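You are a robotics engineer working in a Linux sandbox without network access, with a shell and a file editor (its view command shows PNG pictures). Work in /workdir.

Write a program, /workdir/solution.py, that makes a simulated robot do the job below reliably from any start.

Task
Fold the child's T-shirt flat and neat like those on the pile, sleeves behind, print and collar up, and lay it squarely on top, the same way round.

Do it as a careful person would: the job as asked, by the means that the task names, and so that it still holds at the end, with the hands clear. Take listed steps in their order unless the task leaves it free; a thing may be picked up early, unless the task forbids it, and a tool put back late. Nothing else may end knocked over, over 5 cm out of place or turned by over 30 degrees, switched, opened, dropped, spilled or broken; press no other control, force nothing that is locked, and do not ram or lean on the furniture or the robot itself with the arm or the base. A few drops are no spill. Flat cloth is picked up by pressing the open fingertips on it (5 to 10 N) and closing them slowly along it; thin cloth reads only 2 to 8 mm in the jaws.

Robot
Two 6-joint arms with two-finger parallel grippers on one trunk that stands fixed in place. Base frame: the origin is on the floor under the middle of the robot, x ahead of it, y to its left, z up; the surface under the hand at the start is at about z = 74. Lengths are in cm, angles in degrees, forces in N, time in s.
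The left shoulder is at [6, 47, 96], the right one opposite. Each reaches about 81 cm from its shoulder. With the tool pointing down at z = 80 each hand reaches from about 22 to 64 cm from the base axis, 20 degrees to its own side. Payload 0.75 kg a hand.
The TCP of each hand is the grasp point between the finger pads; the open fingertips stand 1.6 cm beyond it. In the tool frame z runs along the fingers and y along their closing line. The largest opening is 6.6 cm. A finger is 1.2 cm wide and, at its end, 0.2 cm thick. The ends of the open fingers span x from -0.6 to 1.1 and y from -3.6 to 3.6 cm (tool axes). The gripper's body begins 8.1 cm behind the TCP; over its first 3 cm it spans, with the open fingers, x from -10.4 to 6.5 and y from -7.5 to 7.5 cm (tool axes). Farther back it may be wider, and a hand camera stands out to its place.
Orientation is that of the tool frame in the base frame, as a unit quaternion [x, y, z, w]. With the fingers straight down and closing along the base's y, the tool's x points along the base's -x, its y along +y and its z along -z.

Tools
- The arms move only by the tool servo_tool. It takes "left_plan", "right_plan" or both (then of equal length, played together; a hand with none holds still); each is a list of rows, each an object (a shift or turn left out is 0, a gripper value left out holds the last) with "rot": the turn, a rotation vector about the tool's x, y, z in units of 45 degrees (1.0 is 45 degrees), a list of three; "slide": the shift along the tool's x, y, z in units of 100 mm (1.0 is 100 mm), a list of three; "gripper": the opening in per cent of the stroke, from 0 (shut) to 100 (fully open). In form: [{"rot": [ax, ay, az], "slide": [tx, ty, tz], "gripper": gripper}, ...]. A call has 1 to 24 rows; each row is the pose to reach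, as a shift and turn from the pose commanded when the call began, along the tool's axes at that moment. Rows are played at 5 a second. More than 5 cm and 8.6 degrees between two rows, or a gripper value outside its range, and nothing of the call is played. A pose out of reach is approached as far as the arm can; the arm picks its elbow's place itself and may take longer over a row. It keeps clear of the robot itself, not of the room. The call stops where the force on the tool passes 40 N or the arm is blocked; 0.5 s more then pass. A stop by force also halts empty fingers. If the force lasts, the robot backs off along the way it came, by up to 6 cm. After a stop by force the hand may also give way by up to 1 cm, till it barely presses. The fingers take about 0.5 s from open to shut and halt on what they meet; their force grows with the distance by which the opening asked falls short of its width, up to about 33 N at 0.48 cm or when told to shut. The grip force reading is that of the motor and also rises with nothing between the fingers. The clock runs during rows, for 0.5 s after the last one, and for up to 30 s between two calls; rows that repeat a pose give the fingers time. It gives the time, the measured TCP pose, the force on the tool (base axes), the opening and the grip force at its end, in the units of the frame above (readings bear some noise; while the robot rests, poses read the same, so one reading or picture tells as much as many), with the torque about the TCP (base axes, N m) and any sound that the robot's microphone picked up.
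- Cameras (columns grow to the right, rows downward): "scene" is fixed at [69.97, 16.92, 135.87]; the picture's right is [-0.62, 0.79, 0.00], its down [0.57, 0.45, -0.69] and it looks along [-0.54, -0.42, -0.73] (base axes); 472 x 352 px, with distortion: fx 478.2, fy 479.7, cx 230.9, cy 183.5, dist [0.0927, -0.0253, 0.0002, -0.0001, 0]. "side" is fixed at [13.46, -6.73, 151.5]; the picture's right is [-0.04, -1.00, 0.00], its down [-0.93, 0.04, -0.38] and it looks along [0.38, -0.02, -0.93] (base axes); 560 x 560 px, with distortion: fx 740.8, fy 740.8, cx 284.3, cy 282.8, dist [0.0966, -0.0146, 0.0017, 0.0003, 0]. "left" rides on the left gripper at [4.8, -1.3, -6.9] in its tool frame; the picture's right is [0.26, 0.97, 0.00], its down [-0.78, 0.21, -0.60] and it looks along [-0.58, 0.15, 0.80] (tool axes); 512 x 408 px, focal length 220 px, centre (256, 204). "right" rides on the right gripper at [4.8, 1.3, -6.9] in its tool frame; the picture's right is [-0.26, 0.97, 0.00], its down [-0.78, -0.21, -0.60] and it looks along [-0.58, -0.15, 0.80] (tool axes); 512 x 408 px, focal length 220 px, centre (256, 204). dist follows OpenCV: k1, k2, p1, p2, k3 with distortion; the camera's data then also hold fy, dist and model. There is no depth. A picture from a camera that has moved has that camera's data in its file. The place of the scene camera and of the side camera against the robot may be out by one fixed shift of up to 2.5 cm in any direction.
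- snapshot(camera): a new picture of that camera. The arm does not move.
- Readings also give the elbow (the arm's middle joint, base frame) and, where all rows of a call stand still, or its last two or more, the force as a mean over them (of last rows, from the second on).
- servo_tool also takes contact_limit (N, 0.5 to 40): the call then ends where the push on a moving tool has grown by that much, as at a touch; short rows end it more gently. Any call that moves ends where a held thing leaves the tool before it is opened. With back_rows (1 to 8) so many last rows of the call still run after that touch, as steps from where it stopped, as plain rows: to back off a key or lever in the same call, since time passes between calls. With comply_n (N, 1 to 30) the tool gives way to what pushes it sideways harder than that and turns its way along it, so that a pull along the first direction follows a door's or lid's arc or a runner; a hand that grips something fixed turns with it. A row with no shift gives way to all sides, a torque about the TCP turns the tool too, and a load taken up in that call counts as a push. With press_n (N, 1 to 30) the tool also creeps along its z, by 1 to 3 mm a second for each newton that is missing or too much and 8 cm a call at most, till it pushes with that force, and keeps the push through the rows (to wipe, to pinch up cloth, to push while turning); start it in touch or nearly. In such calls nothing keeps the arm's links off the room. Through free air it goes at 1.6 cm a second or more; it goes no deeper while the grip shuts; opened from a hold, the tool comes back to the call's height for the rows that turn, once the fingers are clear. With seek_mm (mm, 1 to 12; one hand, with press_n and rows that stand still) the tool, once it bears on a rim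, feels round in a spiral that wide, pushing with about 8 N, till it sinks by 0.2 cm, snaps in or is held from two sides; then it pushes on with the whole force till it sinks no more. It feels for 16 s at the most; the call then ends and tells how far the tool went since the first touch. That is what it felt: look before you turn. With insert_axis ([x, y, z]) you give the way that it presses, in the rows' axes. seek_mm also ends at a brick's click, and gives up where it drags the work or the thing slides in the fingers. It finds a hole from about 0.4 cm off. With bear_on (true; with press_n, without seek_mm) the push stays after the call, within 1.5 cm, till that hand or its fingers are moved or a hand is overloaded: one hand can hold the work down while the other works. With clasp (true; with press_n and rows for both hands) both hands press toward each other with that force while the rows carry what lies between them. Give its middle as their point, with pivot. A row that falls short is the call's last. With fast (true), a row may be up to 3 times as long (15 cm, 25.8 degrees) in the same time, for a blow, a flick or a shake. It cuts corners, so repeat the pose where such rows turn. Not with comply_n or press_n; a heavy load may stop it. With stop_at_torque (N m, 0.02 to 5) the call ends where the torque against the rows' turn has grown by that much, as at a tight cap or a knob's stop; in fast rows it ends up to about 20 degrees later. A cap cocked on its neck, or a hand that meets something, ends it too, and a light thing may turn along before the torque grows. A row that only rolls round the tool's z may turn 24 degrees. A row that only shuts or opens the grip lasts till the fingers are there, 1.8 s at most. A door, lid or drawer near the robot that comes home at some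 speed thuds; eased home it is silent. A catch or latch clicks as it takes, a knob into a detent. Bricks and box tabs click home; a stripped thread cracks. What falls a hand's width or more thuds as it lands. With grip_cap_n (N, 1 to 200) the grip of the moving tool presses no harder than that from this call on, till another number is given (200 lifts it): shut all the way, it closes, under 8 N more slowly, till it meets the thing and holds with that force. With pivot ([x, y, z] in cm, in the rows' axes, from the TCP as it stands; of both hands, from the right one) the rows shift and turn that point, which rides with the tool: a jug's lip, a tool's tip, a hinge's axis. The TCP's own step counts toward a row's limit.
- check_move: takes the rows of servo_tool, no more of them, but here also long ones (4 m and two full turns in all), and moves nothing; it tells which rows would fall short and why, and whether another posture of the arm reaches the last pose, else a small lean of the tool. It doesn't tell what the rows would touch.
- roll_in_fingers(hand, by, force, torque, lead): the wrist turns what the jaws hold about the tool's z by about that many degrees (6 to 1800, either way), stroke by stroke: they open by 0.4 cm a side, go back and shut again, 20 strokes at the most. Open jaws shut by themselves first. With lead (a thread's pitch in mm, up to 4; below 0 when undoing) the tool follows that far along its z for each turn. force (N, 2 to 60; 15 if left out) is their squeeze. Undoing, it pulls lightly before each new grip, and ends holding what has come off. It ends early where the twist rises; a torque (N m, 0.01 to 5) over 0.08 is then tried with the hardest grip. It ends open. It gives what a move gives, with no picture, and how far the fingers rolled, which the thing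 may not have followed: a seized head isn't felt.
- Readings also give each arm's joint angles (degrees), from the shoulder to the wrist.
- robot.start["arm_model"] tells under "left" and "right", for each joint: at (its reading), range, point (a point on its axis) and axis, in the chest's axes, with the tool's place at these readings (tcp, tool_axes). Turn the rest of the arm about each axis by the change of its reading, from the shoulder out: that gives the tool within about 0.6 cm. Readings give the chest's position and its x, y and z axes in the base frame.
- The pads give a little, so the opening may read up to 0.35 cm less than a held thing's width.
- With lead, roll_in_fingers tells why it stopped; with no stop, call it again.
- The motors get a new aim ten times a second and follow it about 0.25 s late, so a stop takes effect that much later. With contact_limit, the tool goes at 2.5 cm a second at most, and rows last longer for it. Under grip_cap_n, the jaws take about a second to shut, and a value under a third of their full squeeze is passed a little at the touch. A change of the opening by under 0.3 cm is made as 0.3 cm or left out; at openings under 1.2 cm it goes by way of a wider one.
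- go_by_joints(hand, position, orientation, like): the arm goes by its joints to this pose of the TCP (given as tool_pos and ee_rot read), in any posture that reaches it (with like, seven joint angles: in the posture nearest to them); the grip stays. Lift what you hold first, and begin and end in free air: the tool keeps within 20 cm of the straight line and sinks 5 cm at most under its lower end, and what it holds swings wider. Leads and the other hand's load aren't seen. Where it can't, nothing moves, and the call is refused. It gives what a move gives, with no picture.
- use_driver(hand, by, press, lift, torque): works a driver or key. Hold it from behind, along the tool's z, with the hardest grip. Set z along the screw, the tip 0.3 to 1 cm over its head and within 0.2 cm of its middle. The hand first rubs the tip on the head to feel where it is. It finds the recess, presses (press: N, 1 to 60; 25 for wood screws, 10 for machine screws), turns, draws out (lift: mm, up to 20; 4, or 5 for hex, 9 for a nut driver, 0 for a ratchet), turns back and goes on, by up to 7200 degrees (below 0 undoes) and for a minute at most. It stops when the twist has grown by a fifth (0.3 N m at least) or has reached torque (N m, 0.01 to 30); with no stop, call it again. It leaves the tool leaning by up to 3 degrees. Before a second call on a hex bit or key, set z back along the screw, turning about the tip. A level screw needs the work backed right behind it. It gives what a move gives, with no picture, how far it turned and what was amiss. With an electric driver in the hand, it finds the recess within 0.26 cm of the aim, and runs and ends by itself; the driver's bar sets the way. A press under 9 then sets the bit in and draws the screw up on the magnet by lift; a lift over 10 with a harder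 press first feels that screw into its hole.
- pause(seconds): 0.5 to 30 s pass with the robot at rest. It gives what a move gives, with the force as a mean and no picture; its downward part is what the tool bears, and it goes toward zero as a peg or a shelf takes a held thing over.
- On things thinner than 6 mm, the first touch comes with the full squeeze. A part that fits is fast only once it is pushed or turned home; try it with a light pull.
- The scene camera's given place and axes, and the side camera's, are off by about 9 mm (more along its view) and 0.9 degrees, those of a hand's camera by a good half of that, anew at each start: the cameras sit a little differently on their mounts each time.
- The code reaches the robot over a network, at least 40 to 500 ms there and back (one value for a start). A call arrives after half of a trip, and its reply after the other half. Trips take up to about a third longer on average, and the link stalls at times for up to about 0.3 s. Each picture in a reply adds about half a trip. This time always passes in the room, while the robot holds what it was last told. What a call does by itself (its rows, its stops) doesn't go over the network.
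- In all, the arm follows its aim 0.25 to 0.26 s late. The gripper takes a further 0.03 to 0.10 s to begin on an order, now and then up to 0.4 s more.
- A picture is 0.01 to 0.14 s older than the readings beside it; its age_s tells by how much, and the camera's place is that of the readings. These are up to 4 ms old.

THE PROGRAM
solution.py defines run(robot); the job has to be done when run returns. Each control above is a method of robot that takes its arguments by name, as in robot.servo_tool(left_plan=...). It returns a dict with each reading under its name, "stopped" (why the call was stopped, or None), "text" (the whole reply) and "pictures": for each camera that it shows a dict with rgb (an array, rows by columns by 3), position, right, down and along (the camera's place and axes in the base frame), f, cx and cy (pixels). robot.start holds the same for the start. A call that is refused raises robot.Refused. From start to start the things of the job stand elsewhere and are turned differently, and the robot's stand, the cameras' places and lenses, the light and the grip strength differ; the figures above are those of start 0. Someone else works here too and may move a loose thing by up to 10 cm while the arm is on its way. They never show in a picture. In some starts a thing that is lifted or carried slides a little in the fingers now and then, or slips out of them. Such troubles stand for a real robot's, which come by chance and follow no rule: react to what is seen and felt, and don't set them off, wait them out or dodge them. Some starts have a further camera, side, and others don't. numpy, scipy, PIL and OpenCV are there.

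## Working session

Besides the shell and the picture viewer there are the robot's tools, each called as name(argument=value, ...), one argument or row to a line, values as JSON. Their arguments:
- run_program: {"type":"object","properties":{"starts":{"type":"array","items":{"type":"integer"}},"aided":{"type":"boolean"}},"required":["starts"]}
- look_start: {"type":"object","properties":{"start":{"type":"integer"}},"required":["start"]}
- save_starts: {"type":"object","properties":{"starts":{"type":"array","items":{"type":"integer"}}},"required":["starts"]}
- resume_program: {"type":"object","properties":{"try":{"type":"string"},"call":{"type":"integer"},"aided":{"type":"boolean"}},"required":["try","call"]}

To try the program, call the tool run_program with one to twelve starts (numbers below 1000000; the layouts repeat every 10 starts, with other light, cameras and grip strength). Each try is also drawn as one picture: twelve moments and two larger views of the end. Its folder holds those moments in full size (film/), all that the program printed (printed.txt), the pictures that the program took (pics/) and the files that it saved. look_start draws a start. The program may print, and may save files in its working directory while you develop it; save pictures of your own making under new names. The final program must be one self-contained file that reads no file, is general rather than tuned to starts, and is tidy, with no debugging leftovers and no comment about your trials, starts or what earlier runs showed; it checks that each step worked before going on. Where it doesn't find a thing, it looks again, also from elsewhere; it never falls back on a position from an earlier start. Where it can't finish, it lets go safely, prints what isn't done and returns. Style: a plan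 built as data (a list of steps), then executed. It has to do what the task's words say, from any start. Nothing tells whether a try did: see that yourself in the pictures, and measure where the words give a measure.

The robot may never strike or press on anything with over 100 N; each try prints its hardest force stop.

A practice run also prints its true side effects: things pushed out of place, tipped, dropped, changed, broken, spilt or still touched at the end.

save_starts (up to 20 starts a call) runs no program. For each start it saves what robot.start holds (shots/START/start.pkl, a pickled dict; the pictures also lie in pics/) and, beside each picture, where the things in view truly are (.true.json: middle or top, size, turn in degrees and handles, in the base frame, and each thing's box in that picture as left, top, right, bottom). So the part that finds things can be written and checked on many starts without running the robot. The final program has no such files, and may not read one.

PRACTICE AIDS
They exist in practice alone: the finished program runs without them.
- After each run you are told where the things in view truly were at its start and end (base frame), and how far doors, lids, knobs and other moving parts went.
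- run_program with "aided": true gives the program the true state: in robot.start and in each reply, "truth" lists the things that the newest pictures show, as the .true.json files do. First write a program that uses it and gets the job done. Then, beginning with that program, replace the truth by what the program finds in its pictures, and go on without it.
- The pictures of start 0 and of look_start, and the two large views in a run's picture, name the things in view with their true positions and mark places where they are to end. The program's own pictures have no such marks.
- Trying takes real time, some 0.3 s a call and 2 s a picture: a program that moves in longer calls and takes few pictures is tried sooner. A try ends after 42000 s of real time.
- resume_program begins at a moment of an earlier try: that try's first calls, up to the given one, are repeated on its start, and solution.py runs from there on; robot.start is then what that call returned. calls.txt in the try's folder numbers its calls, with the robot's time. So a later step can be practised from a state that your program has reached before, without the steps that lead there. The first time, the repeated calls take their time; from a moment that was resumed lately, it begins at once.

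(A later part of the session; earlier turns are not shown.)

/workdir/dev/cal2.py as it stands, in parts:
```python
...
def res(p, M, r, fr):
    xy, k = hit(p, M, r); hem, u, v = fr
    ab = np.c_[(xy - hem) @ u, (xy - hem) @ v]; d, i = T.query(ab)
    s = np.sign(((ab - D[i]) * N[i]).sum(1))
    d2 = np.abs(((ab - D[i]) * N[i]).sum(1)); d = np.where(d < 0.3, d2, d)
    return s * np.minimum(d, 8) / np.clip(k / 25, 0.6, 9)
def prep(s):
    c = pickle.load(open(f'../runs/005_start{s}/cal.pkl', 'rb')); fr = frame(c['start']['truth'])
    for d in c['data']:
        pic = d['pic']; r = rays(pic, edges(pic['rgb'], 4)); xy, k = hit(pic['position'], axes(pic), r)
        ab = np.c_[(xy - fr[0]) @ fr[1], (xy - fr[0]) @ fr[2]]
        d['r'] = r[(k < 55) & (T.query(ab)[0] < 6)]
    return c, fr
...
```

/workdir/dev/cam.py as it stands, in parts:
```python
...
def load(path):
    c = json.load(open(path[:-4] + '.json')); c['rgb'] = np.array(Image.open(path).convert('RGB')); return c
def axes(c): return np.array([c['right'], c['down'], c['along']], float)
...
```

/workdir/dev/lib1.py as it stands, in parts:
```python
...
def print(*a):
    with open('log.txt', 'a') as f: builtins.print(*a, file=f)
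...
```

```bash
cd /workdir/dev && cat > cal3.py <<'EOF'
from cal2 import *
J = [0, 1, 3, 4, 5, 6]
def chain(m, q, chest=np.array([0, 0, 96.])):
    R = np.eye(3); t = np.zeros(3); ax = []; pt = []
    for j in J:
        a = np.array(m['axis'][j]); p = np.array(m['point'][j])
        ax.append(R @ a); pt.append(R @ p + t + chest)
        Q = Rot.from_rotvec(a / np.linalg.norm(a) * (q[j] - m['at'][j]), degrees=True).as_matrix()
        t = t + R @ (p - Q @ p); R = R @ Q
    return np.array(ax), np.array(pt), R @ m['tcp'] + t + chest
def gravity(ax, pt, tcp):
    cs = [((pt[1] + pt[2]) / 2, 0.8, 1), ((pt[2] + pt[4]) / 2, 0.8, 2), ((pt[4] + tcp) / 2, 0.9, 4)]
    tau = np.zeros(6)
    for c, m, last in cs:
        for j in range(last + 1): tau[j] += ax[j] @ np.cross((c - pt[j]) / 100, [0, 0, -9.8 * m])
    return tau
def twist(d, x, mode):
    dq = x[:6].copy()
    if 'g' in mode: dq[[1, 2, 4]] += x[12:15] * (d['tau'][[1, 2, 4]] - [4, 3, 0] * np.sign(d['tau'][[1, 2, 4]]) * 0)
    if 'b' in mode: dq += x[15:21] * d['dir']
    if 's' in mode: dq += x[21:27] * (np.array(d['q'])[J] - [45, 30, 70, 0, 70, 0]) / 57.3
    R = np.eye(3); t = np.zeros(3)
    for a, p, e in zip(d['ax'], d['pt'], dq):
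        Q = cv2.Rodrigues(a * np.radians(e))[0]; t = t + R @ (p - Q @ p); R = R @ Q
    return R, t
def campose(d, x, mode):
    R, t = twist(d, x, mode); Rt = d['Rt']
    return R @ (d['pic']['position'] + Rt @ x[9:12]) + t, (R @ Rt @ cv2.Rodrigues(np.radians(x[6:9]))[0] @ Rt.T @ axes(d['pic']).T).T
SIG = np.r_[[2.5] * 6, [0.5] * 3, [0.3] * 3, [0.3] * 3, [0.4] * 6, [1.] * 6]
def prep2(s):
    c, fr = prep(s); prev = {h: np.array(c['start'][h + '_joint angles']) for h in ('left', 'right')}
    for d in c['data']:
        d['ax'], d['pt'], tcp = chain(c['start']['arm_model'][d['hand']], d['q']); d['tau'] = gravity(d['ax'], d['pt'], tcp)
        d['Rt'] = Rot.from_quat(d['rot']).as_matrix(); d['dir'] = np.tanh((np.array(d['q']) - prev[d['hand']])[J] / 2); prev[d['hand']] = np.array(d['q'])
        d['r'] = d['r'][::max(1, len(d['r']) // 80)]
    return c, fr
def fit(ds, fr, mode, x=None):
    def f(x, sc):
        e = np.concatenate([res(*campose(d, x, mode), d['r'], fr) for d in ds]) / sc
        return np.r_[np.sign(e) * np.sqrt(np.log1p(e * e)) * .3, x / SIG]
    scs = (1.5, .5, .15) if x is None else (.3, .15); x = np.zeros(27) if x is None else x
    for sc in scs: x = least_squares(f, x, args=(sc,), max_nfev=12, diff_step=None).x
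    return x
if __name__ == '__main__':
  np.set_printoptions(linewidth=200, suppress=True)
  for s in map(int, sys.argv[1:]):
    c, fr = prep2(s)
    for h in ('left', 'right'):
        ds = [d for d in c['data'] if d['hand'] == h and len(d['r']) > 20]; x0 = None
        for mode in ('', 'g', 'gb', 'gs'):
            x = fit(ds, fr, mode, x0); x0 = x if x0 is None else x0
            e = np.concatenate([res(*campose(d, x, mode), d['r'], fr) for d in ds])
            tips = []
            for d in ds:
                R, t = twist(d, x, mode); p = np.array(d['pos']) + d['Rt'] @ [0, 0, 1.6]; tips.append(R @ p + t - p)
            print(s, h[0], mode.ljust(2), 'res50/90', np.round(np.percentile(abs(e), [50, 90]), 2), 'dq', np.round(x[:6], 1), 'cam', np.round(x[6:12], 1), 'g', np.round(x[12:15], 2), 'x', np.round(x[15:21] + x[21:], 1), 'tip', np.round(np.mean(tips, 0), 1), np.round(np.std(tips, 0), 1))
EOF
(python3 cal3.py 0 2 4 > /tmp/a.txt & python3 cal3.py 6 13 19 > /tmp/b.txt; wait); cat /tmp/a.txt /tmp/b.txt
```

```text
0 l    res50/90 [0.11 0.57] dq [-1.9  0.9 -1.9  2.6  4.5  2.1] cam [-0.7 -0.5 -0.2  0.3  0.4 -0.6] g [0. 0. 0.] x [0. 0. 0. 0. 0. 0.] tip [-0.2  1.2  0. ] [0.4 0.3 0.2]
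0 l g  res50/90 [0.1  0.56] dq [-1.9  0.6 -1.5  2.5  4.5  2.1] cam [-0.6 -0.5 -0.2  0.3  0.4 -0.6] g [ 0.04 -0.11  0.06] x [0. 0. 0. 0. 0. 0.] tip [-0.2  1.2  0.1] [0.4 0.3 0.2]
0 l gb res50/90 [0.09 0.53] dq [-1.8  0.7 -1.7  2.5  4.6  2. ] cam [-0.7 -0.6 -0.2  0.3  0.4 -0.6] g [ 0.05 -0.15 -0.08] x [-0.  -0.1  0.   0.1 -0.2 -0.1] tip [-0.2  1.1  0.1] [0.3 0.3 0.2]
0 l gs res50/90 [0.11 0.5 ] dq [-1.8  1.1 -2.   2.5  4.6  1.9] cam [-0.6 -0.5 -0.2  0.4  0.4 -0.7] g [ 0.02 -0.09 -0.14] x [-0.5 -0.3 -0.1 -0.1 -0.5 -0. ] tip [-0.1  1.1 -0.1] [0.4 0.3 0.2]
0 r    res50/90 [0.13 1.86] dq [ 0.4 -1.5  2.2  0.  -3.3 -0.2] cam [ 0.  -0.6 -0.1  0.3  0.5 -0.6] g [0. 0. 0.] x [0. 0. 0. 0. 0. 0.] tip [-0.1  0.6  0.2] [0.4 0.3 0.3]
0 r g  res50/90 [0.11 1.09] dq [ 0.7 -2.8 -0.4 -0.1 -3.3  0. ] cam [-0.2 -0.5 -0.1  0.3  0.4 -0.4] g [0.08 0.8  0.02] x [0. 0. 0. 0. 0. 0.] tip [-0.2  0.8  0.5] [0.2 0.3 0.3]
0 r gb res50/90 [0.12 0.95] dq [ 0.5 -4.2 -0.4  0.5 -3.3 -0.5] cam [-0.3  0.1 -0.   0.1  0.1 -0.3] g [0.2  0.92 0.09] x [-0.   0.1  0.1 -0.3 -0.3 -0.1] tip [-0.3  0.6  0.6] [0.3 0.3 0.2]
0 r gs res50/90 [0.09 1.37] dq [ 0.8 -2.2  1.   0.1 -2.6 -0.2] cam [-0.2  0.2 -0.   0.1  0.1 -0.1] g [-0.08  0.53  0.1 ] x [ 0.7  0.2 -1.3 -0.8 -1.8  0.1] tip [-0.4  0.7  0.9] [0.3 0.3 0.3]
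2 l    res50/90 [0.06 0.25] dq [ 0.1 -0.4  0.4  1.  -1.4 -4.1] cam [ 0.2  0.   0.2  0.5 -0.2 -0.4] g [0. 0. 0.] x [0. 0. 0. 0. 0. 0.] tip [-0.1 -0.6  0.2] [0.1 0.  0.1]
2 l g  res50/90 [0.06 0.21] dq [ 0.2 -1.3  0.5  1.  -1.4 -4. ] cam [ 0.2  0.1  0.2  0.4 -0.2 -0.3] g [0.09 0.01 0.06] x [0. 0. 0. 0. 0. 0.] tip [-0.2 -0.5  0.3] [0.1 0.  0.1]
2 l gb res50/90 [0.06 0.19] dq [ 0.1 -1.   0.4  1.  -1.3 -4. ] cam [ 0.2  0.1  0.2  0.4 -0.2 -0.4] g [ 0.06  0.02 -0.06] x [ 0.  0. -0.  0. -0. -0.] tip [-0.1 -0.5  0.3] [0.1 0.  0.1]
2 l gs res50/90 [0.06 0.19] dq [ 0.1 -0.6  0.5  1.  -1.2 -4.2] cam [ 0.2  0.1  0.2  0.4 -0.2 -0.2] g [-0.03  0.05 -0.05] x [ 0.6  0.7 -0.1 -0.1 -0.2  0.1] tip [-0.2 -0.4  0.5] [0.2 0.1 0.1]
2 r    res50/90 [0.06 0.17] dq [ 0.4  0.4 -0.5 -2.2  1.2  1.8] cam [-0.2 -0.1  0.  -0.3  0.   0.4] g [0. 0. 0.] x [0. 0. 0. 0. 0. 0.] tip [ 0.1 -0.4 -0.2] [0.1 0.1 0.1]
2 r g  res50/90 [0.06 0.17] dq [ 0.4  1.2 -0.7 -2.2  1.4  1.8] cam [-0.2 -0.2  0.  -0.3  0.   0.2] g [-0.05 -0.04 -0.12] x [0. 0. 0. 0. 0. 0.] tip [ 0.2 -0.3 -0.4] [0.1 0.1 0.1]
2 r gb res50/90 [0.06 0.16] dq [ 0.4  1.3 -0.8 -2.2  1.4  1.8] cam [-0.2 -0.2  0.1 -0.2 -0.   0.2] g [-0.04 -0.05 -0.13] x [-0. -0.  0.  0.  0. -0.] tip [ 0.2 -0.3 -0.4] [0.1 0.1 0.1]
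2 r gs res50/90 [0.06 0.15] dq [ 0.5  0.3 -1.1 -2.1  1.5  1.7] cam [-0.2 -0.2  0.1 -0.2 -0.1  0.2] g [ 0.09 -0.01 -0.05] x [-0.6 -0.5  0.3 -0.   0.3 -0.1] tip [ 0.2 -0.2 -0.4] [0.1 0.1 0.1]
4 l    res50/90 [0.07 0.18] dq [ 1.4  0.2 -0.3 -3.  -1.1 -2.4] cam [-0.5 -0.2  0.   0.1  0.3 -0.3] g [0. 0. 0.] x [0. 0. 0. 0. 0. 0.] tip [ 0.5 -0.2  0.1] [0.2 0.4 0.1]
4 l g  res50/90 [0.07 0.18] dq [ 1.4 -0.4  0.  -3.  -1.1 -2.3] cam [-0.5 -0.1  0.   0.   0.2 -0.3] g [ 0.06 -0.03 -0.03] x [0. 0. 0. 0. 0. 0.] tip [ 0.4 -0.1  0.1] [0.2 0.4 0.1]
4 l gb res50/90 [0.07 0.19] dq [ 1.4 -0.2 -0.3 -2.9 -1.1 -2.3] cam [-0.5 -0.2  0.   0.1  0.2 -0.2] g [ 0.03  0.04 -0.2 ] x [-0.   0.1 -0.  -0.1 -0.  -0.2] tip [ 0.4 -0.2  0.1] [0.2 0.4 0.1]
4 l gs res50/90 [0.06 0.19] dq [ 1.4 -0.2 -0.4 -3.1 -0.9 -2.5] cam [-0.6 -0.1  0.   0.   0.2 -0.2] g [0.04 0.01 0.01] x [-0.   0.4  0.2 -0.7  0.   0.1] tip [ 0.4 -0.1  0.2] [0.2 0.4 0.1]
4 r    res50/90 [0.06 0.14] dq [ 0.1  0.  -0.  -0.9  0.5 -0.9] cam [-0.3  0.5 -0.  -0.8 -0.3  0.7] g [0. 0. 0.] x [0. 0. 0. 0. 0. 0.] tip [ 0.  -0.2 -0. ] [0.  0.  0.1]
4 r g  res50/90 [0.06 0.15] dq [ 0.1  1.1 -0.3 -0.8  0.6 -1. ] cam [-0.3  0.5 -0.  -0.7 -0.3  0.6] g [-0.08 -0.06  0.05] x [0. 0. 0. 0. 0. 0.] tip [ 0.1 -0.1 -0.2] [0.  0.  0.1]
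4 r gb res50/90 [0.06 0.15] dq [ 0.1  1.5 -0.5 -0.8  0.6 -1. ] cam [-0.2  0.5 -0.  -0.7 -0.3  0.6] g [-0.12 -0.01  0.08] x [-0.  0.  0. -0.  0.  0.] tip [ 0.1 -0.1 -0.2] [0.1 0.  0.1]
4 r gs res50/90 [0.06 0.15] dq [ 0.1  0.9 -0.2 -0.9  0.5 -1. ] cam [-0.3  0.4 -0.  -0.7 -0.3  0.4] g [-0.02 -0.08  0.04] x [ 0.  -0.2  0.1  0.3  0.3  0. ] tip [ 0.1 -0.1 -0.3] [0.1 0.1 0.1]
6 l    res50/90 [0.06 0.17] dq [ 0.7 -0.2  0.4 -1.1 -1.6 -1.4] cam [-0.1 -0.2 -0.  -0.2  0.4  0.2] g [0. 0. 0.] x [0. 0. 0. 0. 0. 0.] tip [ 0.1 -0.5  0. ] [0.1 0.1 0.1]
6 l g  res50/90 [0.06 0.18] dq [ 0.7 -0.3  0.3 -1.1 -1.6 -1.3] cam [-0.  -0.2 -0.  -0.2  0.4  0.2] g [ 0.01  0.03 -0.1 ] x [0. 0. 0. 0. 0. 0.] tip [ 0.1 -0.5  0.1] [0.1 0.1 0.1]
6 l gb res50/90 [0.05 0.16] dq [ 0.7 -0.3  0.2 -1.1 -1.7 -1.3] cam [-0.  -0.2 -0.  -0.2  0.4  0.2] g [ 0.01  0.09 -0.08] x [-0.  0. -0. -0.  0.  0.] tip [ 0.1 -0.5  0. ] [0.1 0.1 0.1]
6 l gs res50/90 [0.05 0.16] dq [ 0.7 -0.1  0.5 -1.2 -2.  -1.4] cam [-0.  -0.2 -0.  -0.2  0.4  0.1] g [-0.01  0.05 -0.04] x [-0.   0.1 -0.1  0.3  0.4 -0.1] tip [ 0.1 -0.5 -0.1] [0.1 0.1 0.1]
6 r    res50/90 [0.05 0.13] dq [-0.1 -0.3  0.8  0.2 -1.4  0.6] cam [-0.7 -0.2  0.   0.3  0.  -0.4] g [0. 0. 0.] x [0. 0. 0. 0. 0. 0.] tip [ 0.2  0.1 -0.1] [0.1 0.  0.1]
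6 r g  res50/90 [0.04 0.14] dq [-0.1 -0.7  1.   0.2 -1.3  0.6] cam [-0.8 -0.2  0.   0.3  0.  -0.3] g [ 0.04 -0.06 -0.09] x [0. 0. 0. 0. 0. 0.] tip [ 0.1  0.1 -0. ] [0.1 0.  0.1]
6 r gb res50/90 [0.05 0.13] dq [-0.1 -0.8  1.1  0.2 -1.3  0.6] cam [-0.7 -0.2  0.   0.3  0.  -0.2] g [ 0.04 -0.07 -0.05] x [-0.  0. -0. -0.  0. -0.] tip [ 0.1  0.1 -0. ] [0.1 0.  0.1]
6 r gs res50/90 [0.05 0.14] dq [-0.1 -0.8  0.5  0.2 -1.2  0.6] cam [-0.8 -0.1  0.   0.3  0.  -0.1] g [ 0.03  0.04 -0.01] x [-0.2  0.2  0.1 -0.3 -0.   0. ] tip [0.1 0.1 0.1] [0.1 0.  0.1]
13 l    res50/90 [0.08 0.23] dq [ 2.3  0.6 -1.  -6.3 -0.3 -0.4] cam [ 0.2 -0.4  0.1 -1.  -0.2  0.6] g [0. 0. 0.] x [0. 0. 0. 0. 0. 0.] tip [ 0.6 -0.2  0.1] [0.3 0.3 0.3]
13 l g  res50/90 [0.08 0.19] dq [ 2.2  2.1 -1.5 -6.2 -0.1 -0.6] cam [ 0.2 -0.5  0.1 -0.9 -0.2  0.3] g [-0.1  -0.02 -0.26] x [0. 0. 0. 0. 0. 0.] tip [ 0.8 -0.2 -0.1] [0.3 0.3 0.3]
13 l gb res50/90 [0.07 0.18] dq [ 2.2  2.  -1.3 -6.2 -0.1 -0.5] cam [ 0.1 -0.6  0.1 -0.9 -0.2  0.4] g [-0.09 -0.11 -0.27] x [-0.  -0.1 -0.   0.  -0.   0. ] tip [ 0.8 -0.2 -0.1] [0.3 0.3 0.3]
13 l gs res50/90 [0.07 0.19] dq [ 2.2  1.8 -1.3 -6.2 -0.5 -0.5] cam [ 0.1 -0.6  0.1 -0.8 -0.2  0.1] g [-0.03 -0.05 -0.16] x [-0.5 -0.4  0.1  0.5  0.3 -0. ] tip [ 0.8 -0.2 -0.4] [0.3 0.3 0.3]
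13 r    res50/90 [0.06 0.19] dq [-0.3 -0.  -0.1  0.1  0.8  2. ] cam [-0.6 -0.2  0.1  0.6 -0.1 -0.4] g [0. 0. 0.] x [0. 0. 0. 0. 0. 0.] tip [ 0.1 -0.3  0.1] [0.1 0.  0.1]
13 r g  res50/90 [0.06 0.19] dq [-0.3 -0.   0.2  0.   1.1  2. ] cam [-0.6 -0.3  0.1  0.7 -0.1 -0.4] g [ 0.02 -0.19  0.05] x [0. 0. 0. 0. 0. 0.] tip [ 0.1 -0.3  0.1] [0.1 0.  0.1]
13 r gb res50/90 [0.05 0.18] dq [-0.3 -0.2  0.1  0.   1.2  2. ] cam [-0.6 -0.3  0.2  0.7 -0.1 -0.4] g [ 0.05 -0.18 -0.05] x [-0. -0.  0. -0. -0. -0.] tip [ 0.1 -0.3  0.2] [0.1 0.  0.1]
13 r gs res50/90 [0.05 0.18] dq [-0.3 -1.3 -1.   0.1  1.3  1.9] cam [-0.6 -0.1  0.1  0.6 -0.1 -0.2] g [0.14 0.13 0.02] x [-0.2 -0.1  0.6 -0.5  0.1 -0.1] tip [ 0.1 -0.4  0.4] [0.1 0.  0.1]
19 l    res50/90 [0.05 0.3 ] dq [ 0.7  0.4 -1.  -2.4  0.1 -1.5] cam [ 0.   0.   0.1  0.3 -0.2  0.5] g [0. 0. 0.] x [0. 0. 0. 0. 0. 0.] tip [ 0.4 -0.3  0.3] [0.1 0.2 0.1]
19 l g  res50/90 [0.04 0.3 ] dq [ 0.7  0.7 -0.4 -2.3  0.3 -1.6] cam [ 0.1  0.1  0.1  0.3 -0.1  0.4] g [-0.   -0.25 -0.12] x [0. 0. 0. 0. 0. 0.] tip [ 0.4 -0.4  0.2] [0.1 0.2 0.1]
19 l gb res50/90 [0.05 0.24] dq [ 0.6  1.3 -0.5 -2.3  0.3 -1.6] cam [ 0.1  0.1  0.1  0.3 -0.1  0.4] g [-0.06 -0.24 -0.07] x [-0.   0.  -0.   0.1 -0.  -0.1] tip [ 0.4 -0.4  0.2] [0.1 0.2 0.1]
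19 l gs res50/90 [0.04 0.19] dq [ 0.7  0.6 -0.7 -2.4 -0.2 -1.5] cam [ 0.1  0.   0.1  0.4 -0.1  0.1] g [ 0.04 -0.11 -0.11] x [-0.6 -0.3  0.3  0.4 -0.   0. ] tip [ 0.5 -0.4 -0.1] [0.  0.1 0.1]
19 r    res50/90 [0.08 0.24] dq [-1.3 -0.1 -0.2  3.   0.9  4.2] cam [-0.7  0.   0.1 -0.2  0.2  0.1] g [0. 0. 0.] x [0. 0. 0. 0. 0. 0.] tip [ 0.3 -0.3  0.2] [0.2 0.3 0.2]
19 r g  res50/90 [0.07 0.28] dq [-1.3 -0.6  0.2  3.   0.9  4.2] cam [-0.7  0.   0.1 -0.2  0.2  0.2] g [ 0.03 -0.05 -0.  ] x [0. 0. 0. 0. 0. 0.] tip [ 0.3 -0.4  0.3] [0.2 0.3 0.2]
19 r gb res50/90 [0.07 0.25] dq [-1.5 -0.5  0.2  3.1  1.1  3.9] cam [-0.7  0.   0.1 -0.2  0.1  0.2] g [ 0.04 -0.1  -0.01] x [ 0.   0.   0.1 -0.   0.  -0. ] tip [ 0.4 -0.4  0.3] [0.2 0.3 0.3]
19 r gs res50/90 [0.06 0.26] dq [-1.5 -0.6 -0.3  3.2  1.1  3.5] cam [-0.5  0.   0.1 -0.2  0.2 -0. ] g [ 0.13 -0.08 -0.12] x [-0.1  0.1  0.7  0.6  0.2  0.1] tip [ 0.5 -0.3  0.2] [0.3 0.3 0.3]
```

```bash
cd /workdir/dev && cat > stiff.py <<'EOF'
from cal3 import *
np.set_printoptions(linewidth=200, suppress=True, precision=2)
for s in [2,4,6,13,19]:
    c = pickle.load(open(f'../runs/005_start{s}/cal.pkl', 'rb')); prev = {h: np.array(c['start'][h + '_joint angles']) for h in ('left', 'right')}
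    for h in ('left','right'):
        X=[];Y=[];DQ=[];DIR=[];TAU=[]
        for d in c['data']:
            if d['hand']!=h: continue
            ax,pt,tcp=chain(c['start']['arm_model'][h],d['q']); R=Rot.from_quat(d['rot']); C=Rot.from_quat(d['cmd'][1])
            e=np.r_[(np.array(d['pos'])-(d['cmd'][0]-C.apply([0,0,1.6])))/100,(R*C.inv()).as_rotvec()]
            Jm=np.vstack([np.cross(ax,(tcp-pt)/100).T,ax.T]); dq=np.linalg.solve(Jm,e)
            dr=np.sign((np.array(d['q'])-prev[h])[J]); prev[h]=np.array(d['q'])
            if np.abs(e[:3]).max()>0.02 or np.abs(e[3:]).max()>0.06 or d['q'][3]<40: continue
            X.append(np.c_[(np.linalg.inv(Jm).T*dq)[:3], np.linalg.inv(Jm).T[:3][:,[1,2,4]]]);Y.append(d['force']);DQ.append(np.degrees(dq));DIR.append(dr);TAU.append(gravity(ax,pt,tcp))
        X=np.vstack(X);Y=np.concatenate(Y);DQ=np.array(DQ);DIR=np.array(DIR)
        k=np.linalg.lstsq(X[:,:5],Y,rcond=None)[0]
        print(s,h[0],len(DQ),'K',k,'rms',np.std(X[:,:5]@k-Y).round(2),'fric',np.array([np.polyfit(DIR[:,j],DQ[:,j],1) for j in range(6)]).T.ravel())
EOF
python3 stiff.py; grep -B1 -A1 -E 'e=\[ *-?[2-9]|e=\[ *-?[0-9]{2}' ../runs/005_start0/log.txt | head -20
```

```text
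2 l 14 K [   4.72   90.19   88.92 -354.74 -102.15] rms 3.88 fric [-0.12 -0.57 -0.56 -0.22 -0.33 -0.27  0.06  0.19 -0.03 -0.04  0.27  0.08]
2 r 8 K [-101.22  -28.04   46.52 1061.73 -120.26] rms 9.07 fric [ 0.08  0.04  0.04 -0.12 -0.25 -0.18  0.83 -1.62  1.63 -0.28 -0.85  0.17]
4 l 1 K [-126.64 1335.05  555.32  -17.26  -84.82] rms 0.0 fric [-0.04 -0.06 -0.02 -0.02 -0.19 -0.07 -0.04 -0.06  0.02  0.02  0.19 -0.07]
4 r 16 K [  47.68   90.58   58.4  -290.41  -81.49] rms 3.76 fric [ 0.09 -0.62  0.07 -0.29 -0.35 -0.15 -0.12  0.1   0.32  0.25 -0.03 -0.14]
6 l 16 K [  -7.08  125.63   69.67   67.34 -197.42] rms 5.12 fric [ 0.02 -0.64 -0.21 -0.01 -0.15 -0.29 -0.06  0.22  0.33  0.23  0.04 -0.09]
6 r 16 K [ -10.75   92.62   63.57  339.72 -130.64] rms 4.94 fric [ 0.01 -0.64 -0.13 -0.19 -0.03 -0.2   0.12  0.66 -0.18 -0.29  0.33  0.14]
13 l 16 K [ -17.74  143.7    97.67 -356.92 -177.75] rms 4.94 fric [ 0.01 -0.55 -0.15 -0.08 -0.27 -0.18 -0.02  0.46 -0.14  0.2   0.25 -0.08]
13 r 16 K [  4.75 101.79 139.65  16.71 -69.19] rms 2.94 fric [-0.02 -0.73  0.03  0.04 -0.41 -0.28  0.03  0.31  0.18 -0.12 -0.02  0.11]
19 l 6 K [  -0.39  141.51  100.74   89.58 -164.74] rms 5.56 fric [-0.01 -0.54 -0.04  0.04 -0.26 -0.11  0.13  0.42  0.1  -0.25  0.19  0.15]
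19 r 1 K [   63.66  4367.87 -1615.24   -47.21  -433.44] rms 0.0 fric [ 0.03 -0.02  0.01  0.14 -0.08 -0.17  0.03 -0.02 -0.01  0.14  0.08 -0.17]
[14] go real=5 t=36.2
    l p=[49.03 14.28 94.09] e=[ 9.65 17.14  3.29] re=[-8.6 15.4 74.7] F=[2.9, -2.3, -0.8] w=3.09 g=0.1
[15] go real=2 t=37.8
    l p=[49.04 14.29 93.95] e=[ 15.95  -7.22 -10.06] re=[  -4.5   -5.8 -107.5] F=[7.2, -4.6, -1.0] w=0.21 g=0.0
[16] go real=9 t=40.6
    l p=[36.3  14.52 74.18] e=[ 1.92  7.12 -8.45] re=[  -3.8   -7.7 -109.2] F=[-2.6, 5.9, 17.4] w=6.58 g=0.0
[17] go real=23 t=43.0
    l p=[51.42  4.83 86.53] e=[  9.19 -26.84 -10.69] re=[   1.4   -7.2 -101.8] F=[-13.9, 13.1, 2.2] w=6.58 g=0.1
[18] go real=2 t=44.0
    l p=[51.43  5.02 87.89] e=[ 21.43 -44.98 -12.11] re=[   8.    -6.9 -151.4] F=[-26.8, 25.1, 6.6] w=6.58 g=0.0
[19] go real=5 t=46.0 STOP=stopped in row 3 (left hand): the force on the tool passed its limit at 40 N (the readings are from after the stop); the commanded pose is now the measured one
    r p=[ 30.37 -48.38  98.48] e=[ -9.08 -24.84  11.88] re=[  0.9  -0.6 -80.7] F=[0.5, 0.0, -5.8] w=4.8 g=0.1
[20] go real=6 t=49.0
--
[24] go real=3 t=57.5
    r p=[45.51 -9.95 86.96] e=[  4.89 -13.4   -8.01] re=[-31.8 -16.  171.2] F=[-10.7, -13.6, -0.9] w=0.2 g=0.1
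[25] go real=4 t=59.0
    r p=[45.48 -9.9  86.95] e=[10.62 21.25 -0.7 ] re=[-22.5  -7.6  42.3] F=[-11.6, -15.6, -1.3] w=6.59 g=0.0
[26] go real=2 t=60.0
    r p=[45.49 -9.89 86.95] e=[14.4  12.92 -6.23] re=[-18.3  -0.4  86.5] F=[-12.0, -14.6, -0.9] w=6.59 g=0.1/workdir/dev/stiff.py:17: RankWarning: Polyfit may be poorly conditioned
  print(s,h[0],len(DQ),'K',k,'rms',np.std(X[:,:5]@k-Y).round(2),'fric',np.array([np.polyfit(DIR[:,j],DQ[:,j],1) for j in range(6)]).T.ravel())
/workdir/dev/stiff.py:17: RankWarning: Polyfit may be poorly conditioned
  print(s,h[0],len(DQ),'K',k,'rms',np.std(X[:,:5]@k-Y).round(2),'fric',np.array([np.polyfit(DIR[:,j],DQ[:,j],1) for j in range(6)]).T.ravel())
/workdir/dev/stiff.py:17: RankWarning: Polyfit may be poorly conditioned
  print(s,h[0],len(DQ),'K',k,'rms',np.std(X[:,:5]@k-Y).round(2),'fric',np.array([np.polyfit(DIR[:,j],DQ[:,j],1) for j in range(6)]).T.ravel())
/workdir/dev/stiff.py:17: RankWarning: Polyfit may be poorly conditioned
  print(s,h[0],len(DQ),'K',k,'rms',np.std(X[:,:5]@k-Y).round(2),'fric',np.array([np.polyfit(DIR[:,j],DQ[:,j],1) for j in range(6)]).T.ravel())
/workdir/dev/stiff.py:17: RankWarning: Polyfit may be poorly conditioned
  print(s,h[0],len(DQ),'K',k,'rms',np.std(X[:,:5]@k-Y).round(2),'fric',np.array([np.polyfit(DIR[:,j],DQ[:,j],1) for j in range(6)]).T.ravel())
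/workdir/dev/stiff.py:17: RankWarning: Polyfit may be poorly conditioned
  print(s,h[0],len(DQ),'K',k,'rms',np.std(X[:,:5]@k-Y).round(2),'fric',np.array([np.polyfit(DIR[:,j],DQ[:,j],1) for j in range(6)]).T.ravel())
/workdir/dev/stiff.py:17: RankWarning: Polyfit may be poorly conditioned
  print(s,h[0],len(DQ),'K',k,'rms',np.std(X[:,:5]@k-Y).round(2),'fric',np.array([np.polyfit(DIR[:,j],DQ[:,j],1) for j in range(6)]).T.ravel())
/workdir/dev/stiff.py:17: RankWarning: Polyfit may be poorly conditioned
  print(s,h[0],len(DQ),'K',k,'rms',np.std(X[:,:5]@k-Y).round(2),'fric',np.array([np.polyfit(DIR[:,j],DQ[:,j],1) for j in range(6)]).T.ravel())
/workdir/dev/stiff.py:17: RankWarning: Polyfit may be poorly conditioned
  print(s,h[0],len(DQ),'K',k,'rms',np.std(X[:,:5]@k-Y).round(2),'fric',np.array([np.polyfit(DIR[:,j],DQ[:,j],1) for j in range(6)]).T.ravel())
/workdir/dev/stiff.py:17: RankWarning: Polyfit may be poorly conditioned
  print(s,h[0],len(DQ),'K',k,'rms',np.std(X[:,:5]@k-Y).round(2),'fric',np.array([np.polyfit(DIR[:,j],DQ[:,j],1) for j in range(6)]).T.ravel())
/workdir/dev/stiff.py:17: RankWarning: Polyfit may be poorly conditioned
  print(s,h[0],len(DQ),'K',k,'rms',np.std(X[:,:5]@k-Y).round(2),'fric',np.array([np.polyfit(DIR[:,j],DQ[:,j],1) for j in range(6)]).T.ravel())
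/workdir/dev/stiff.py:17: RankWarning: Polyfit may be poorly conditioned
  print(s,h[0],len(DQ),'K',k,'rms',np.std(X[:,:5]@k-Y).round(2),'fric',np.array([np.polyfit(DIR[:,j],DQ[:,j],1) for j in range(6)]).T.ravel())
```

```bash
cd /workdir; ls; ls dev runs; cat dev/lib1.py
```

```text
dev
pics
runs
shots
solution.py
start0
v
dev:
cal1.py
cal2.py
cal3.py
cam.py
e1.py
e2.py
e3.py
e4.py
ids.py
lib0.py
lib1.py
m.py
stiff.py

runs:
002_start0
003_start0
003_start1
003_start2
004_start0
004_start1
004_start10
004_start17
004_start19
004_start5
004_start7
004_start8
004_start9
005_start0
005_start13
005_start19
005_start2
005_start4
005_start6
import numpy as np, time, json, pickle
from scipy.spatial.transform import Rotation as Rot
from PIL import Image

import builtins
def print(*a):
    with open('log.txt', 'a') as f: builtins.print(*a, file=f)
HANDS = ("left", "right")
DOWN = Rot.from_quat([0, 1, 0, 0])
SH = {"left": np.array([6, 47, 96.]), "right": np.array([6, -47, 96.])}
TZ = 74.0
def A(*v): return np.array(v, float)
def unit(deg): return A(np.cos(np.radians(deg)), np.sin(np.radians(deg)))
def head(v): return np.degrees(np.arctan2(v[1], v[0]))
def orient(yaw=0, tilt=0, toward=0):
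    t = np.radians(toward)
    return Rot.from_rotvec(np.radians(tilt) * A(np.sin(t), -np.cos(t), 0)) * Rot.from_euler("z", yaw, degrees=True) * DOWN
def stretch(h, tip, R): return np.linalg.norm(tip - R.apply([0, 0, 21.6]) - SH[h])
def lean(h, tip, R, limit=56.0, toward=None):
    t = head(tip - SH[h]) if toward is None else toward
    for a in np.arange(0, 50, 0.5):
        Q = orient(0, a, t) * DOWN.inv() * R
        if stretch(h, tip, Q) <= limit: break
    return Q

class Rig:
    """poses are those of the point between the fingertips"""
    def __init__(s, robot):
        s.r = robot; s.last = robot.start; s.n = 0
        s.cmd = {h: s.pose(h) for h in HANDS}
        s.grip = {h: 100.0 for h in HANDS}
    def pose(s, h):
        R = Rot.from_quat(s.last[h + "_ee_rot"])
        return np.array(s.last[h + "_tool_pos"], float) + R.apply([0, 0, 1.6]), R
    def log(s, tag, hands):
        L = s.last
        out = f"[{s.n}] {tag} t={L.get('time_s')}" + (f" STOP={L.get('stopped')}" if L.get('stopped') else "")
        for h in hands:
            p, R = s.pose(h); c, C = s.cmd[h]
            out += f"\n    {h[0]} p={np.round(p,2)} e={np.round(p-c,2)} re={np.round(np.degrees((R*C.inv()).as_rotvec()),1)} F={L[h+'_force']} w={L[h+'_grip_width']} g={L[h+'_grasp_force']}"
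        for ln in L["text"].split("\n"):
            if ":" not in ln or ln.split(":")[0] not in L: out += "\n    ! " + ln
        print(out)
    def play(s, paths, tag="", **kw):
        n = max(len(v) for v in paths.values())
        for k in range(0, n, 24):
            plans = {}
            for h, path in paths.items():
                path = (list(path) + [path[-1]] * (n - len(path)))[k:k + 24]
                p0, R0 = s.cmd[h]; t0 = p0 - R0.apply([0, 0, 1.6])
                plans[h + "_plan"] = [dict(slide=(R0.inv().apply(p - R.apply([0, 0, 1.6]) - t0) / 10).tolist(), rot=((R0.inv() * R).as_rotvec(degrees=True) / 45).tolist(), gripper=float(np.clip(g, 0, 100))) for p, R, g in path]
                s.cmd[h] = path[-1][:2]; s.grip[h] = path[-1][2]
            t0 = time.time()
            s.last = s.r.servo_tool(**plans, **kw); s.n += 1
            s.log(tag + f" real={time.time()-t0:.0f}", paths)
            if s.last["stopped"]:
                for h in paths: s.cmd[h] = s.pose(h)
                return False
        return True
    def line(s, h, p=None, R=None, g=None, step=3.0, n=None, frm=None):
        p0, R0, g0 = frm if frm else (*s.cmd[h], s.grip[h])
        p = p0 if p is None else np.array(p, float); R = R0 if R is None else R; g = g0 if g is None else g
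        rv = (R * R0.inv()).as_rotvec()
        m = max(1, int(np.ceil(np.linalg.norm(p - p0) / step)), int(np.ceil(np.degrees(np.linalg.norm(rv)) / 8)), n or 1)
        return [(p0 + (p - p0) * t, Rot.from_rotvec(rv * t) * R0, g0 + (g - g0) * t) for t in np.linspace(0, 1, m + 1)[1:]]
    def go(s, h, p=None, R=None, g=None, step=3.0, n=None, tag="go", **kw):
        return s.play({h: s.line(h, p, R, g, step, n)}, tag, **kw)
    def both(s, goals, step=3.0, n=None, tag="go", **kw):
        m = max(len(s.line(h, *goal, step=step, n=n)) for h, goal in goals.items())
        return s.play({h: s.line(h, *goal, step=step, n=m) for h, goal in goals.items()}, tag, **kw)
    def snap(s, *cams):
        for cam in cams:
            r = s.r.snapshot(camera=cam); s.n += 1
        show(r); return r
    def resync(s, h, gap=0.3):
        p, R = s.pose(h); c, C = s.cmd[h]; z = C.apply([0, 0, 1])
        s.cmd[h] = (c + z * ((p[2] - gap - c[2]) / z[2]), C)
    def down(s, spots):
        """spots: hand -> (tip, R, opening): go 3 cm above, correct, sink"""
        s.both({h: (p + A(0, 0, 3), R, g) for h, (p, R, g) in spots.items()}, step=4.5, tag="above")
        s.both({h: (p - (s.pose(h)[0] - s.cmd[h][0]) * A(.5, .5, 0), R, g) for h, (p, R, g) in spots.items()}, step=1, tag="down")
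def shirt_frame(truth):
    t = [x for x in truth if 'own_corners' in x][0]
    c = np.array(t['own_corners'])[:, :2]; hem = (c[0] + c[1]) / 2
    u = np.array(t['neck'][:2]) - hem; u /= np.linalg.norm(u); v = A(-u[1], u[0])
    return hem, u, v
def show(r):
    for t in r.get('truth', []):
        if 'teal' in t['name']: print("   TRUTH", {k: v for k, v in t.items() if k not in ('box', 'name', 'corners')})
```

```bash
cd /workdir; cat dev/e3.py; cat dev/ids.py; cat dev/m.py; cat dev/cam.py
```

```text
def turn_test(g, hem, u, v, force, rows, grip):
    P = lambda a, b: hem + a * u + b * v
    pts = {"left": (35, 12), "right": (9, -12)}
    y0 = head(u); c0 = P(21, 0); c1 = A(47, 8)
    def at(h, t):
        yaw = y0 + (90 - y0) * t; c = c0 + (c1 - c0) * min(1, 2 * t); a, b = pts[h]
        tip = A(*(c + (a - 21) * unit(yaw) + b * unit(yaw + 90)), TZ + 0.2)
        return tip, lean(h, tip, orient(yaw - 45)), grip
    g.down({h: at(h, 0) for h in HANDS})
    g.both({h: () for h in HANDS}, n=4, press_n=force, tag="press")
    for k in range(2):
        paths = {}
        for h in HANDS:
            off = g.cmd[h][0] - at(h, k / 2)[0]
            paths[h] = [(p + off, R, o) for p, R, o in (at(h, t) for t in np.linspace(k / 2, (k + 1) / 2, rows + 1)[1:])]
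        g.play(paths, "turn", press_n=force)
        g.snap("side")
    g.both({h: (g.cmd[h][0] + A(0, 0, 5),) for h in HANDS}, step=2)
    g.both({"left": (A(30, 38, 98), orient(0)), "right": (A(35, -35, 98), orient(0))}, step=4.5)
    g.snap("side")

def grasp_test(g, hem, u, v, mode, inside, opening, tilt=0):
    P = lambda a, b: hem + a * u + b * v
    y0 = head(u)
    edges = {"left": (P(30.6, 23.2), unit(y0 - 90 - 27 + 54)), "right": (P(12, -16.65), v)}   # point on the edge, inward
    edges["left"] = (P(30.6, 23.2), unit(y0 - 90 + 27))
    w = opening * 0.066; spots = {}; shift = {}
    for h, (e, n) in edges.items():
        yaw = head(n) + (90 if h == "left" else -90)
        if mode == "straddle":
            spots[h] = (A(*(e + n * (inside - w / 2)), TZ + 0.1), orient(yaw), opening); shift[h] = A(*(n * w / 2), 0)
        elif mode == "pleat":
            spots[h] = (A(*(e + n * inside), TZ + 0.1), orient(yaw), opening); shift[h] = A(0, 0, 0)
        elif mode == "along":
            spots[h] = (A(*(e + n * inside), TZ + 0.1), orient(head(n)), opening); shift[h] = A(0, 0, 0)
        elif mode == "scoop":
            R = orient(yaw, tilt, head(n)); up = A(*(n * np.cos(np.radians(tilt))), np.sin(np.radians(tilt)))
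            spots[h] = (A(*(e - n * 1.5), TZ + 0.1) + up * w / 2, R, opening); shift[h] = -up * w / 2
    g.down(spots)
    g.both({h: () for h in HANDS}, n=4, press_n=6 if mode != "scoop" else 3, tag="press")
    g.snap("left", "right")
    if mode == "scoop":
        g.both({h: (g.cmd[h][0] + A(*(edges[h][1] * (1.5 + inside)), 0),) for h in HANDS}, n=6, tag="slide")
        g.snap("left", "right")
        g.both({h: (g.cmd[h][0] + shift[h], None, 0) for h in HANDS}, n=6, tag="close")
    else:
        g.both({h: (g.cmd[h][0] + shift[h], None, 0) for h in HANDS}, n=7, press_n=6, tag="close")
    g.snap("left", "right")
    g.both({h: (g.cmd[h][0] + A(*(edges[h][1] * 4), 6),) for h in HANDS}, step=1.5, tag="lift")
    g.snap("left", "right", "side")

def run(robot):
    g = Rig(robot); k = start_id(robot)
    fr = shirt_frame(robot.start["truth"])
    if k == 1: turn_test(g, *fr, 4, 14, 0)
    if k == 8: turn_test(g, *fr, 6, 10, 0)
    if k == 5: turn_test(g, *fr, 3, 14, 50)
    if k == 0: grasp_test(g, *fr, "straddle", 2.5, 65)
    if k == 10: grasp_test(g, *fr, "straddle", 3.5, 100)
    if k == 9: grasp_test(g, *fr, "pleat", 2.2, 50)
    if k == 19: grasp_test(g, *fr, "along", 1.2, 45)
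    if k == 7: grasp_test(g, *fr, "scoop", 2.5, 50, 45)
    if k == 17: grasp_test(g, *fr, "scoop", 2.5, 60, 25)
import pickle, glob
ids = {tuple(pickle.load(open(f,'rb'))['left_tool_pos']): int(f.split('/')[-2]) for f in glob.glob('/workdir/shots/*/start.pkl')}
print("IDS =", ids)
print("def start_id(robot):\n    p = np.array(robot.start['left_tool_pos'])\n    return IDS[min(IDS, key=lambda k: np.linalg.norm(p - k))]")
import sys
from PIL import Image, ImageDraw
# usage: m.py out cols size files...
out, cols, size = sys.argv[1], int(sys.argv[2]), int(sys.argv[3]); fs = sys.argv[4:]
ims=[]
for f in fs:
    im = Image.open(f).convert('RGB'); k = size/max(im.size); ims.append(im.resize((int(im.width*k), int(im.height*k)), Image.LANCZOS))
rows = (len(fs)+cols-1)//cols
hs=[max(i.height for i in ims[r*cols:(r+1)*cols]) for r in range(rows)]
W = Image.new('RGB', (cols*size, sum(hs)))
for i, (f,im) in enumerate(zip(fs,ims)):
    x,y=(i%cols)*size, sum(hs[:i//cols])
    W.paste(im, (x,y)); ImageDraw.Draw(W).text((x+3,y+3), f.split('/')[-1], fill='red')
W.save(out)
import numpy as np, cv2, json, pickle
from PIL import Image
def load(path):
    c = json.load(open(path[:-4] + '.json')); c['rgb'] = np.array(Image.open(path).convert('RGB')); return c
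def axes(c): return np.array([c['right'], c['down'], c['along']], float)
def project(c, P):
    q = (np.atleast_2d(P) - np.array(c['position'])) @ axes(c).T
    x, y = q[:, 0] / q[:, 2], q[:, 1] / q[:, 2]
    if 'dist' in c:
        k1, k2, p1, p2, k3 = c['dist']; r2 = x * x + y * y; s = 1 + k1 * r2 + k2 * r2 * r2
        x, y = x * s + 2 * p1 * x * y + p2 * (r2 + 2 * x * x), y * s + p1 * (r2 + 2 * y * y) + 2 * p2 * x * y
    uv = np.c_[c['f'] * x + c['cx'], c.get('fy', c['f']) * y + c['cy']]
    uv[q[:, 2] < 1] = -1e4
    return uv
def ortho(c, z=74.2, x=(10, 95), y=(-85, 75), k=4):
    X, Y = np.meshgrid(np.arange(x[1], x[0], -1 / k), np.arange(y[1], y[0], -1 / k), indexing='ij')
    uv = project(c, np.c_[X.ravel(), Y.ravel(), np.full(X.size, z)]).astype(np.float32).reshape(*X.shape, 2)
    return cv2.remap(c['rgb'], uv[..., 0], uv[..., 1], cv2.INTER_LINEAR)
```

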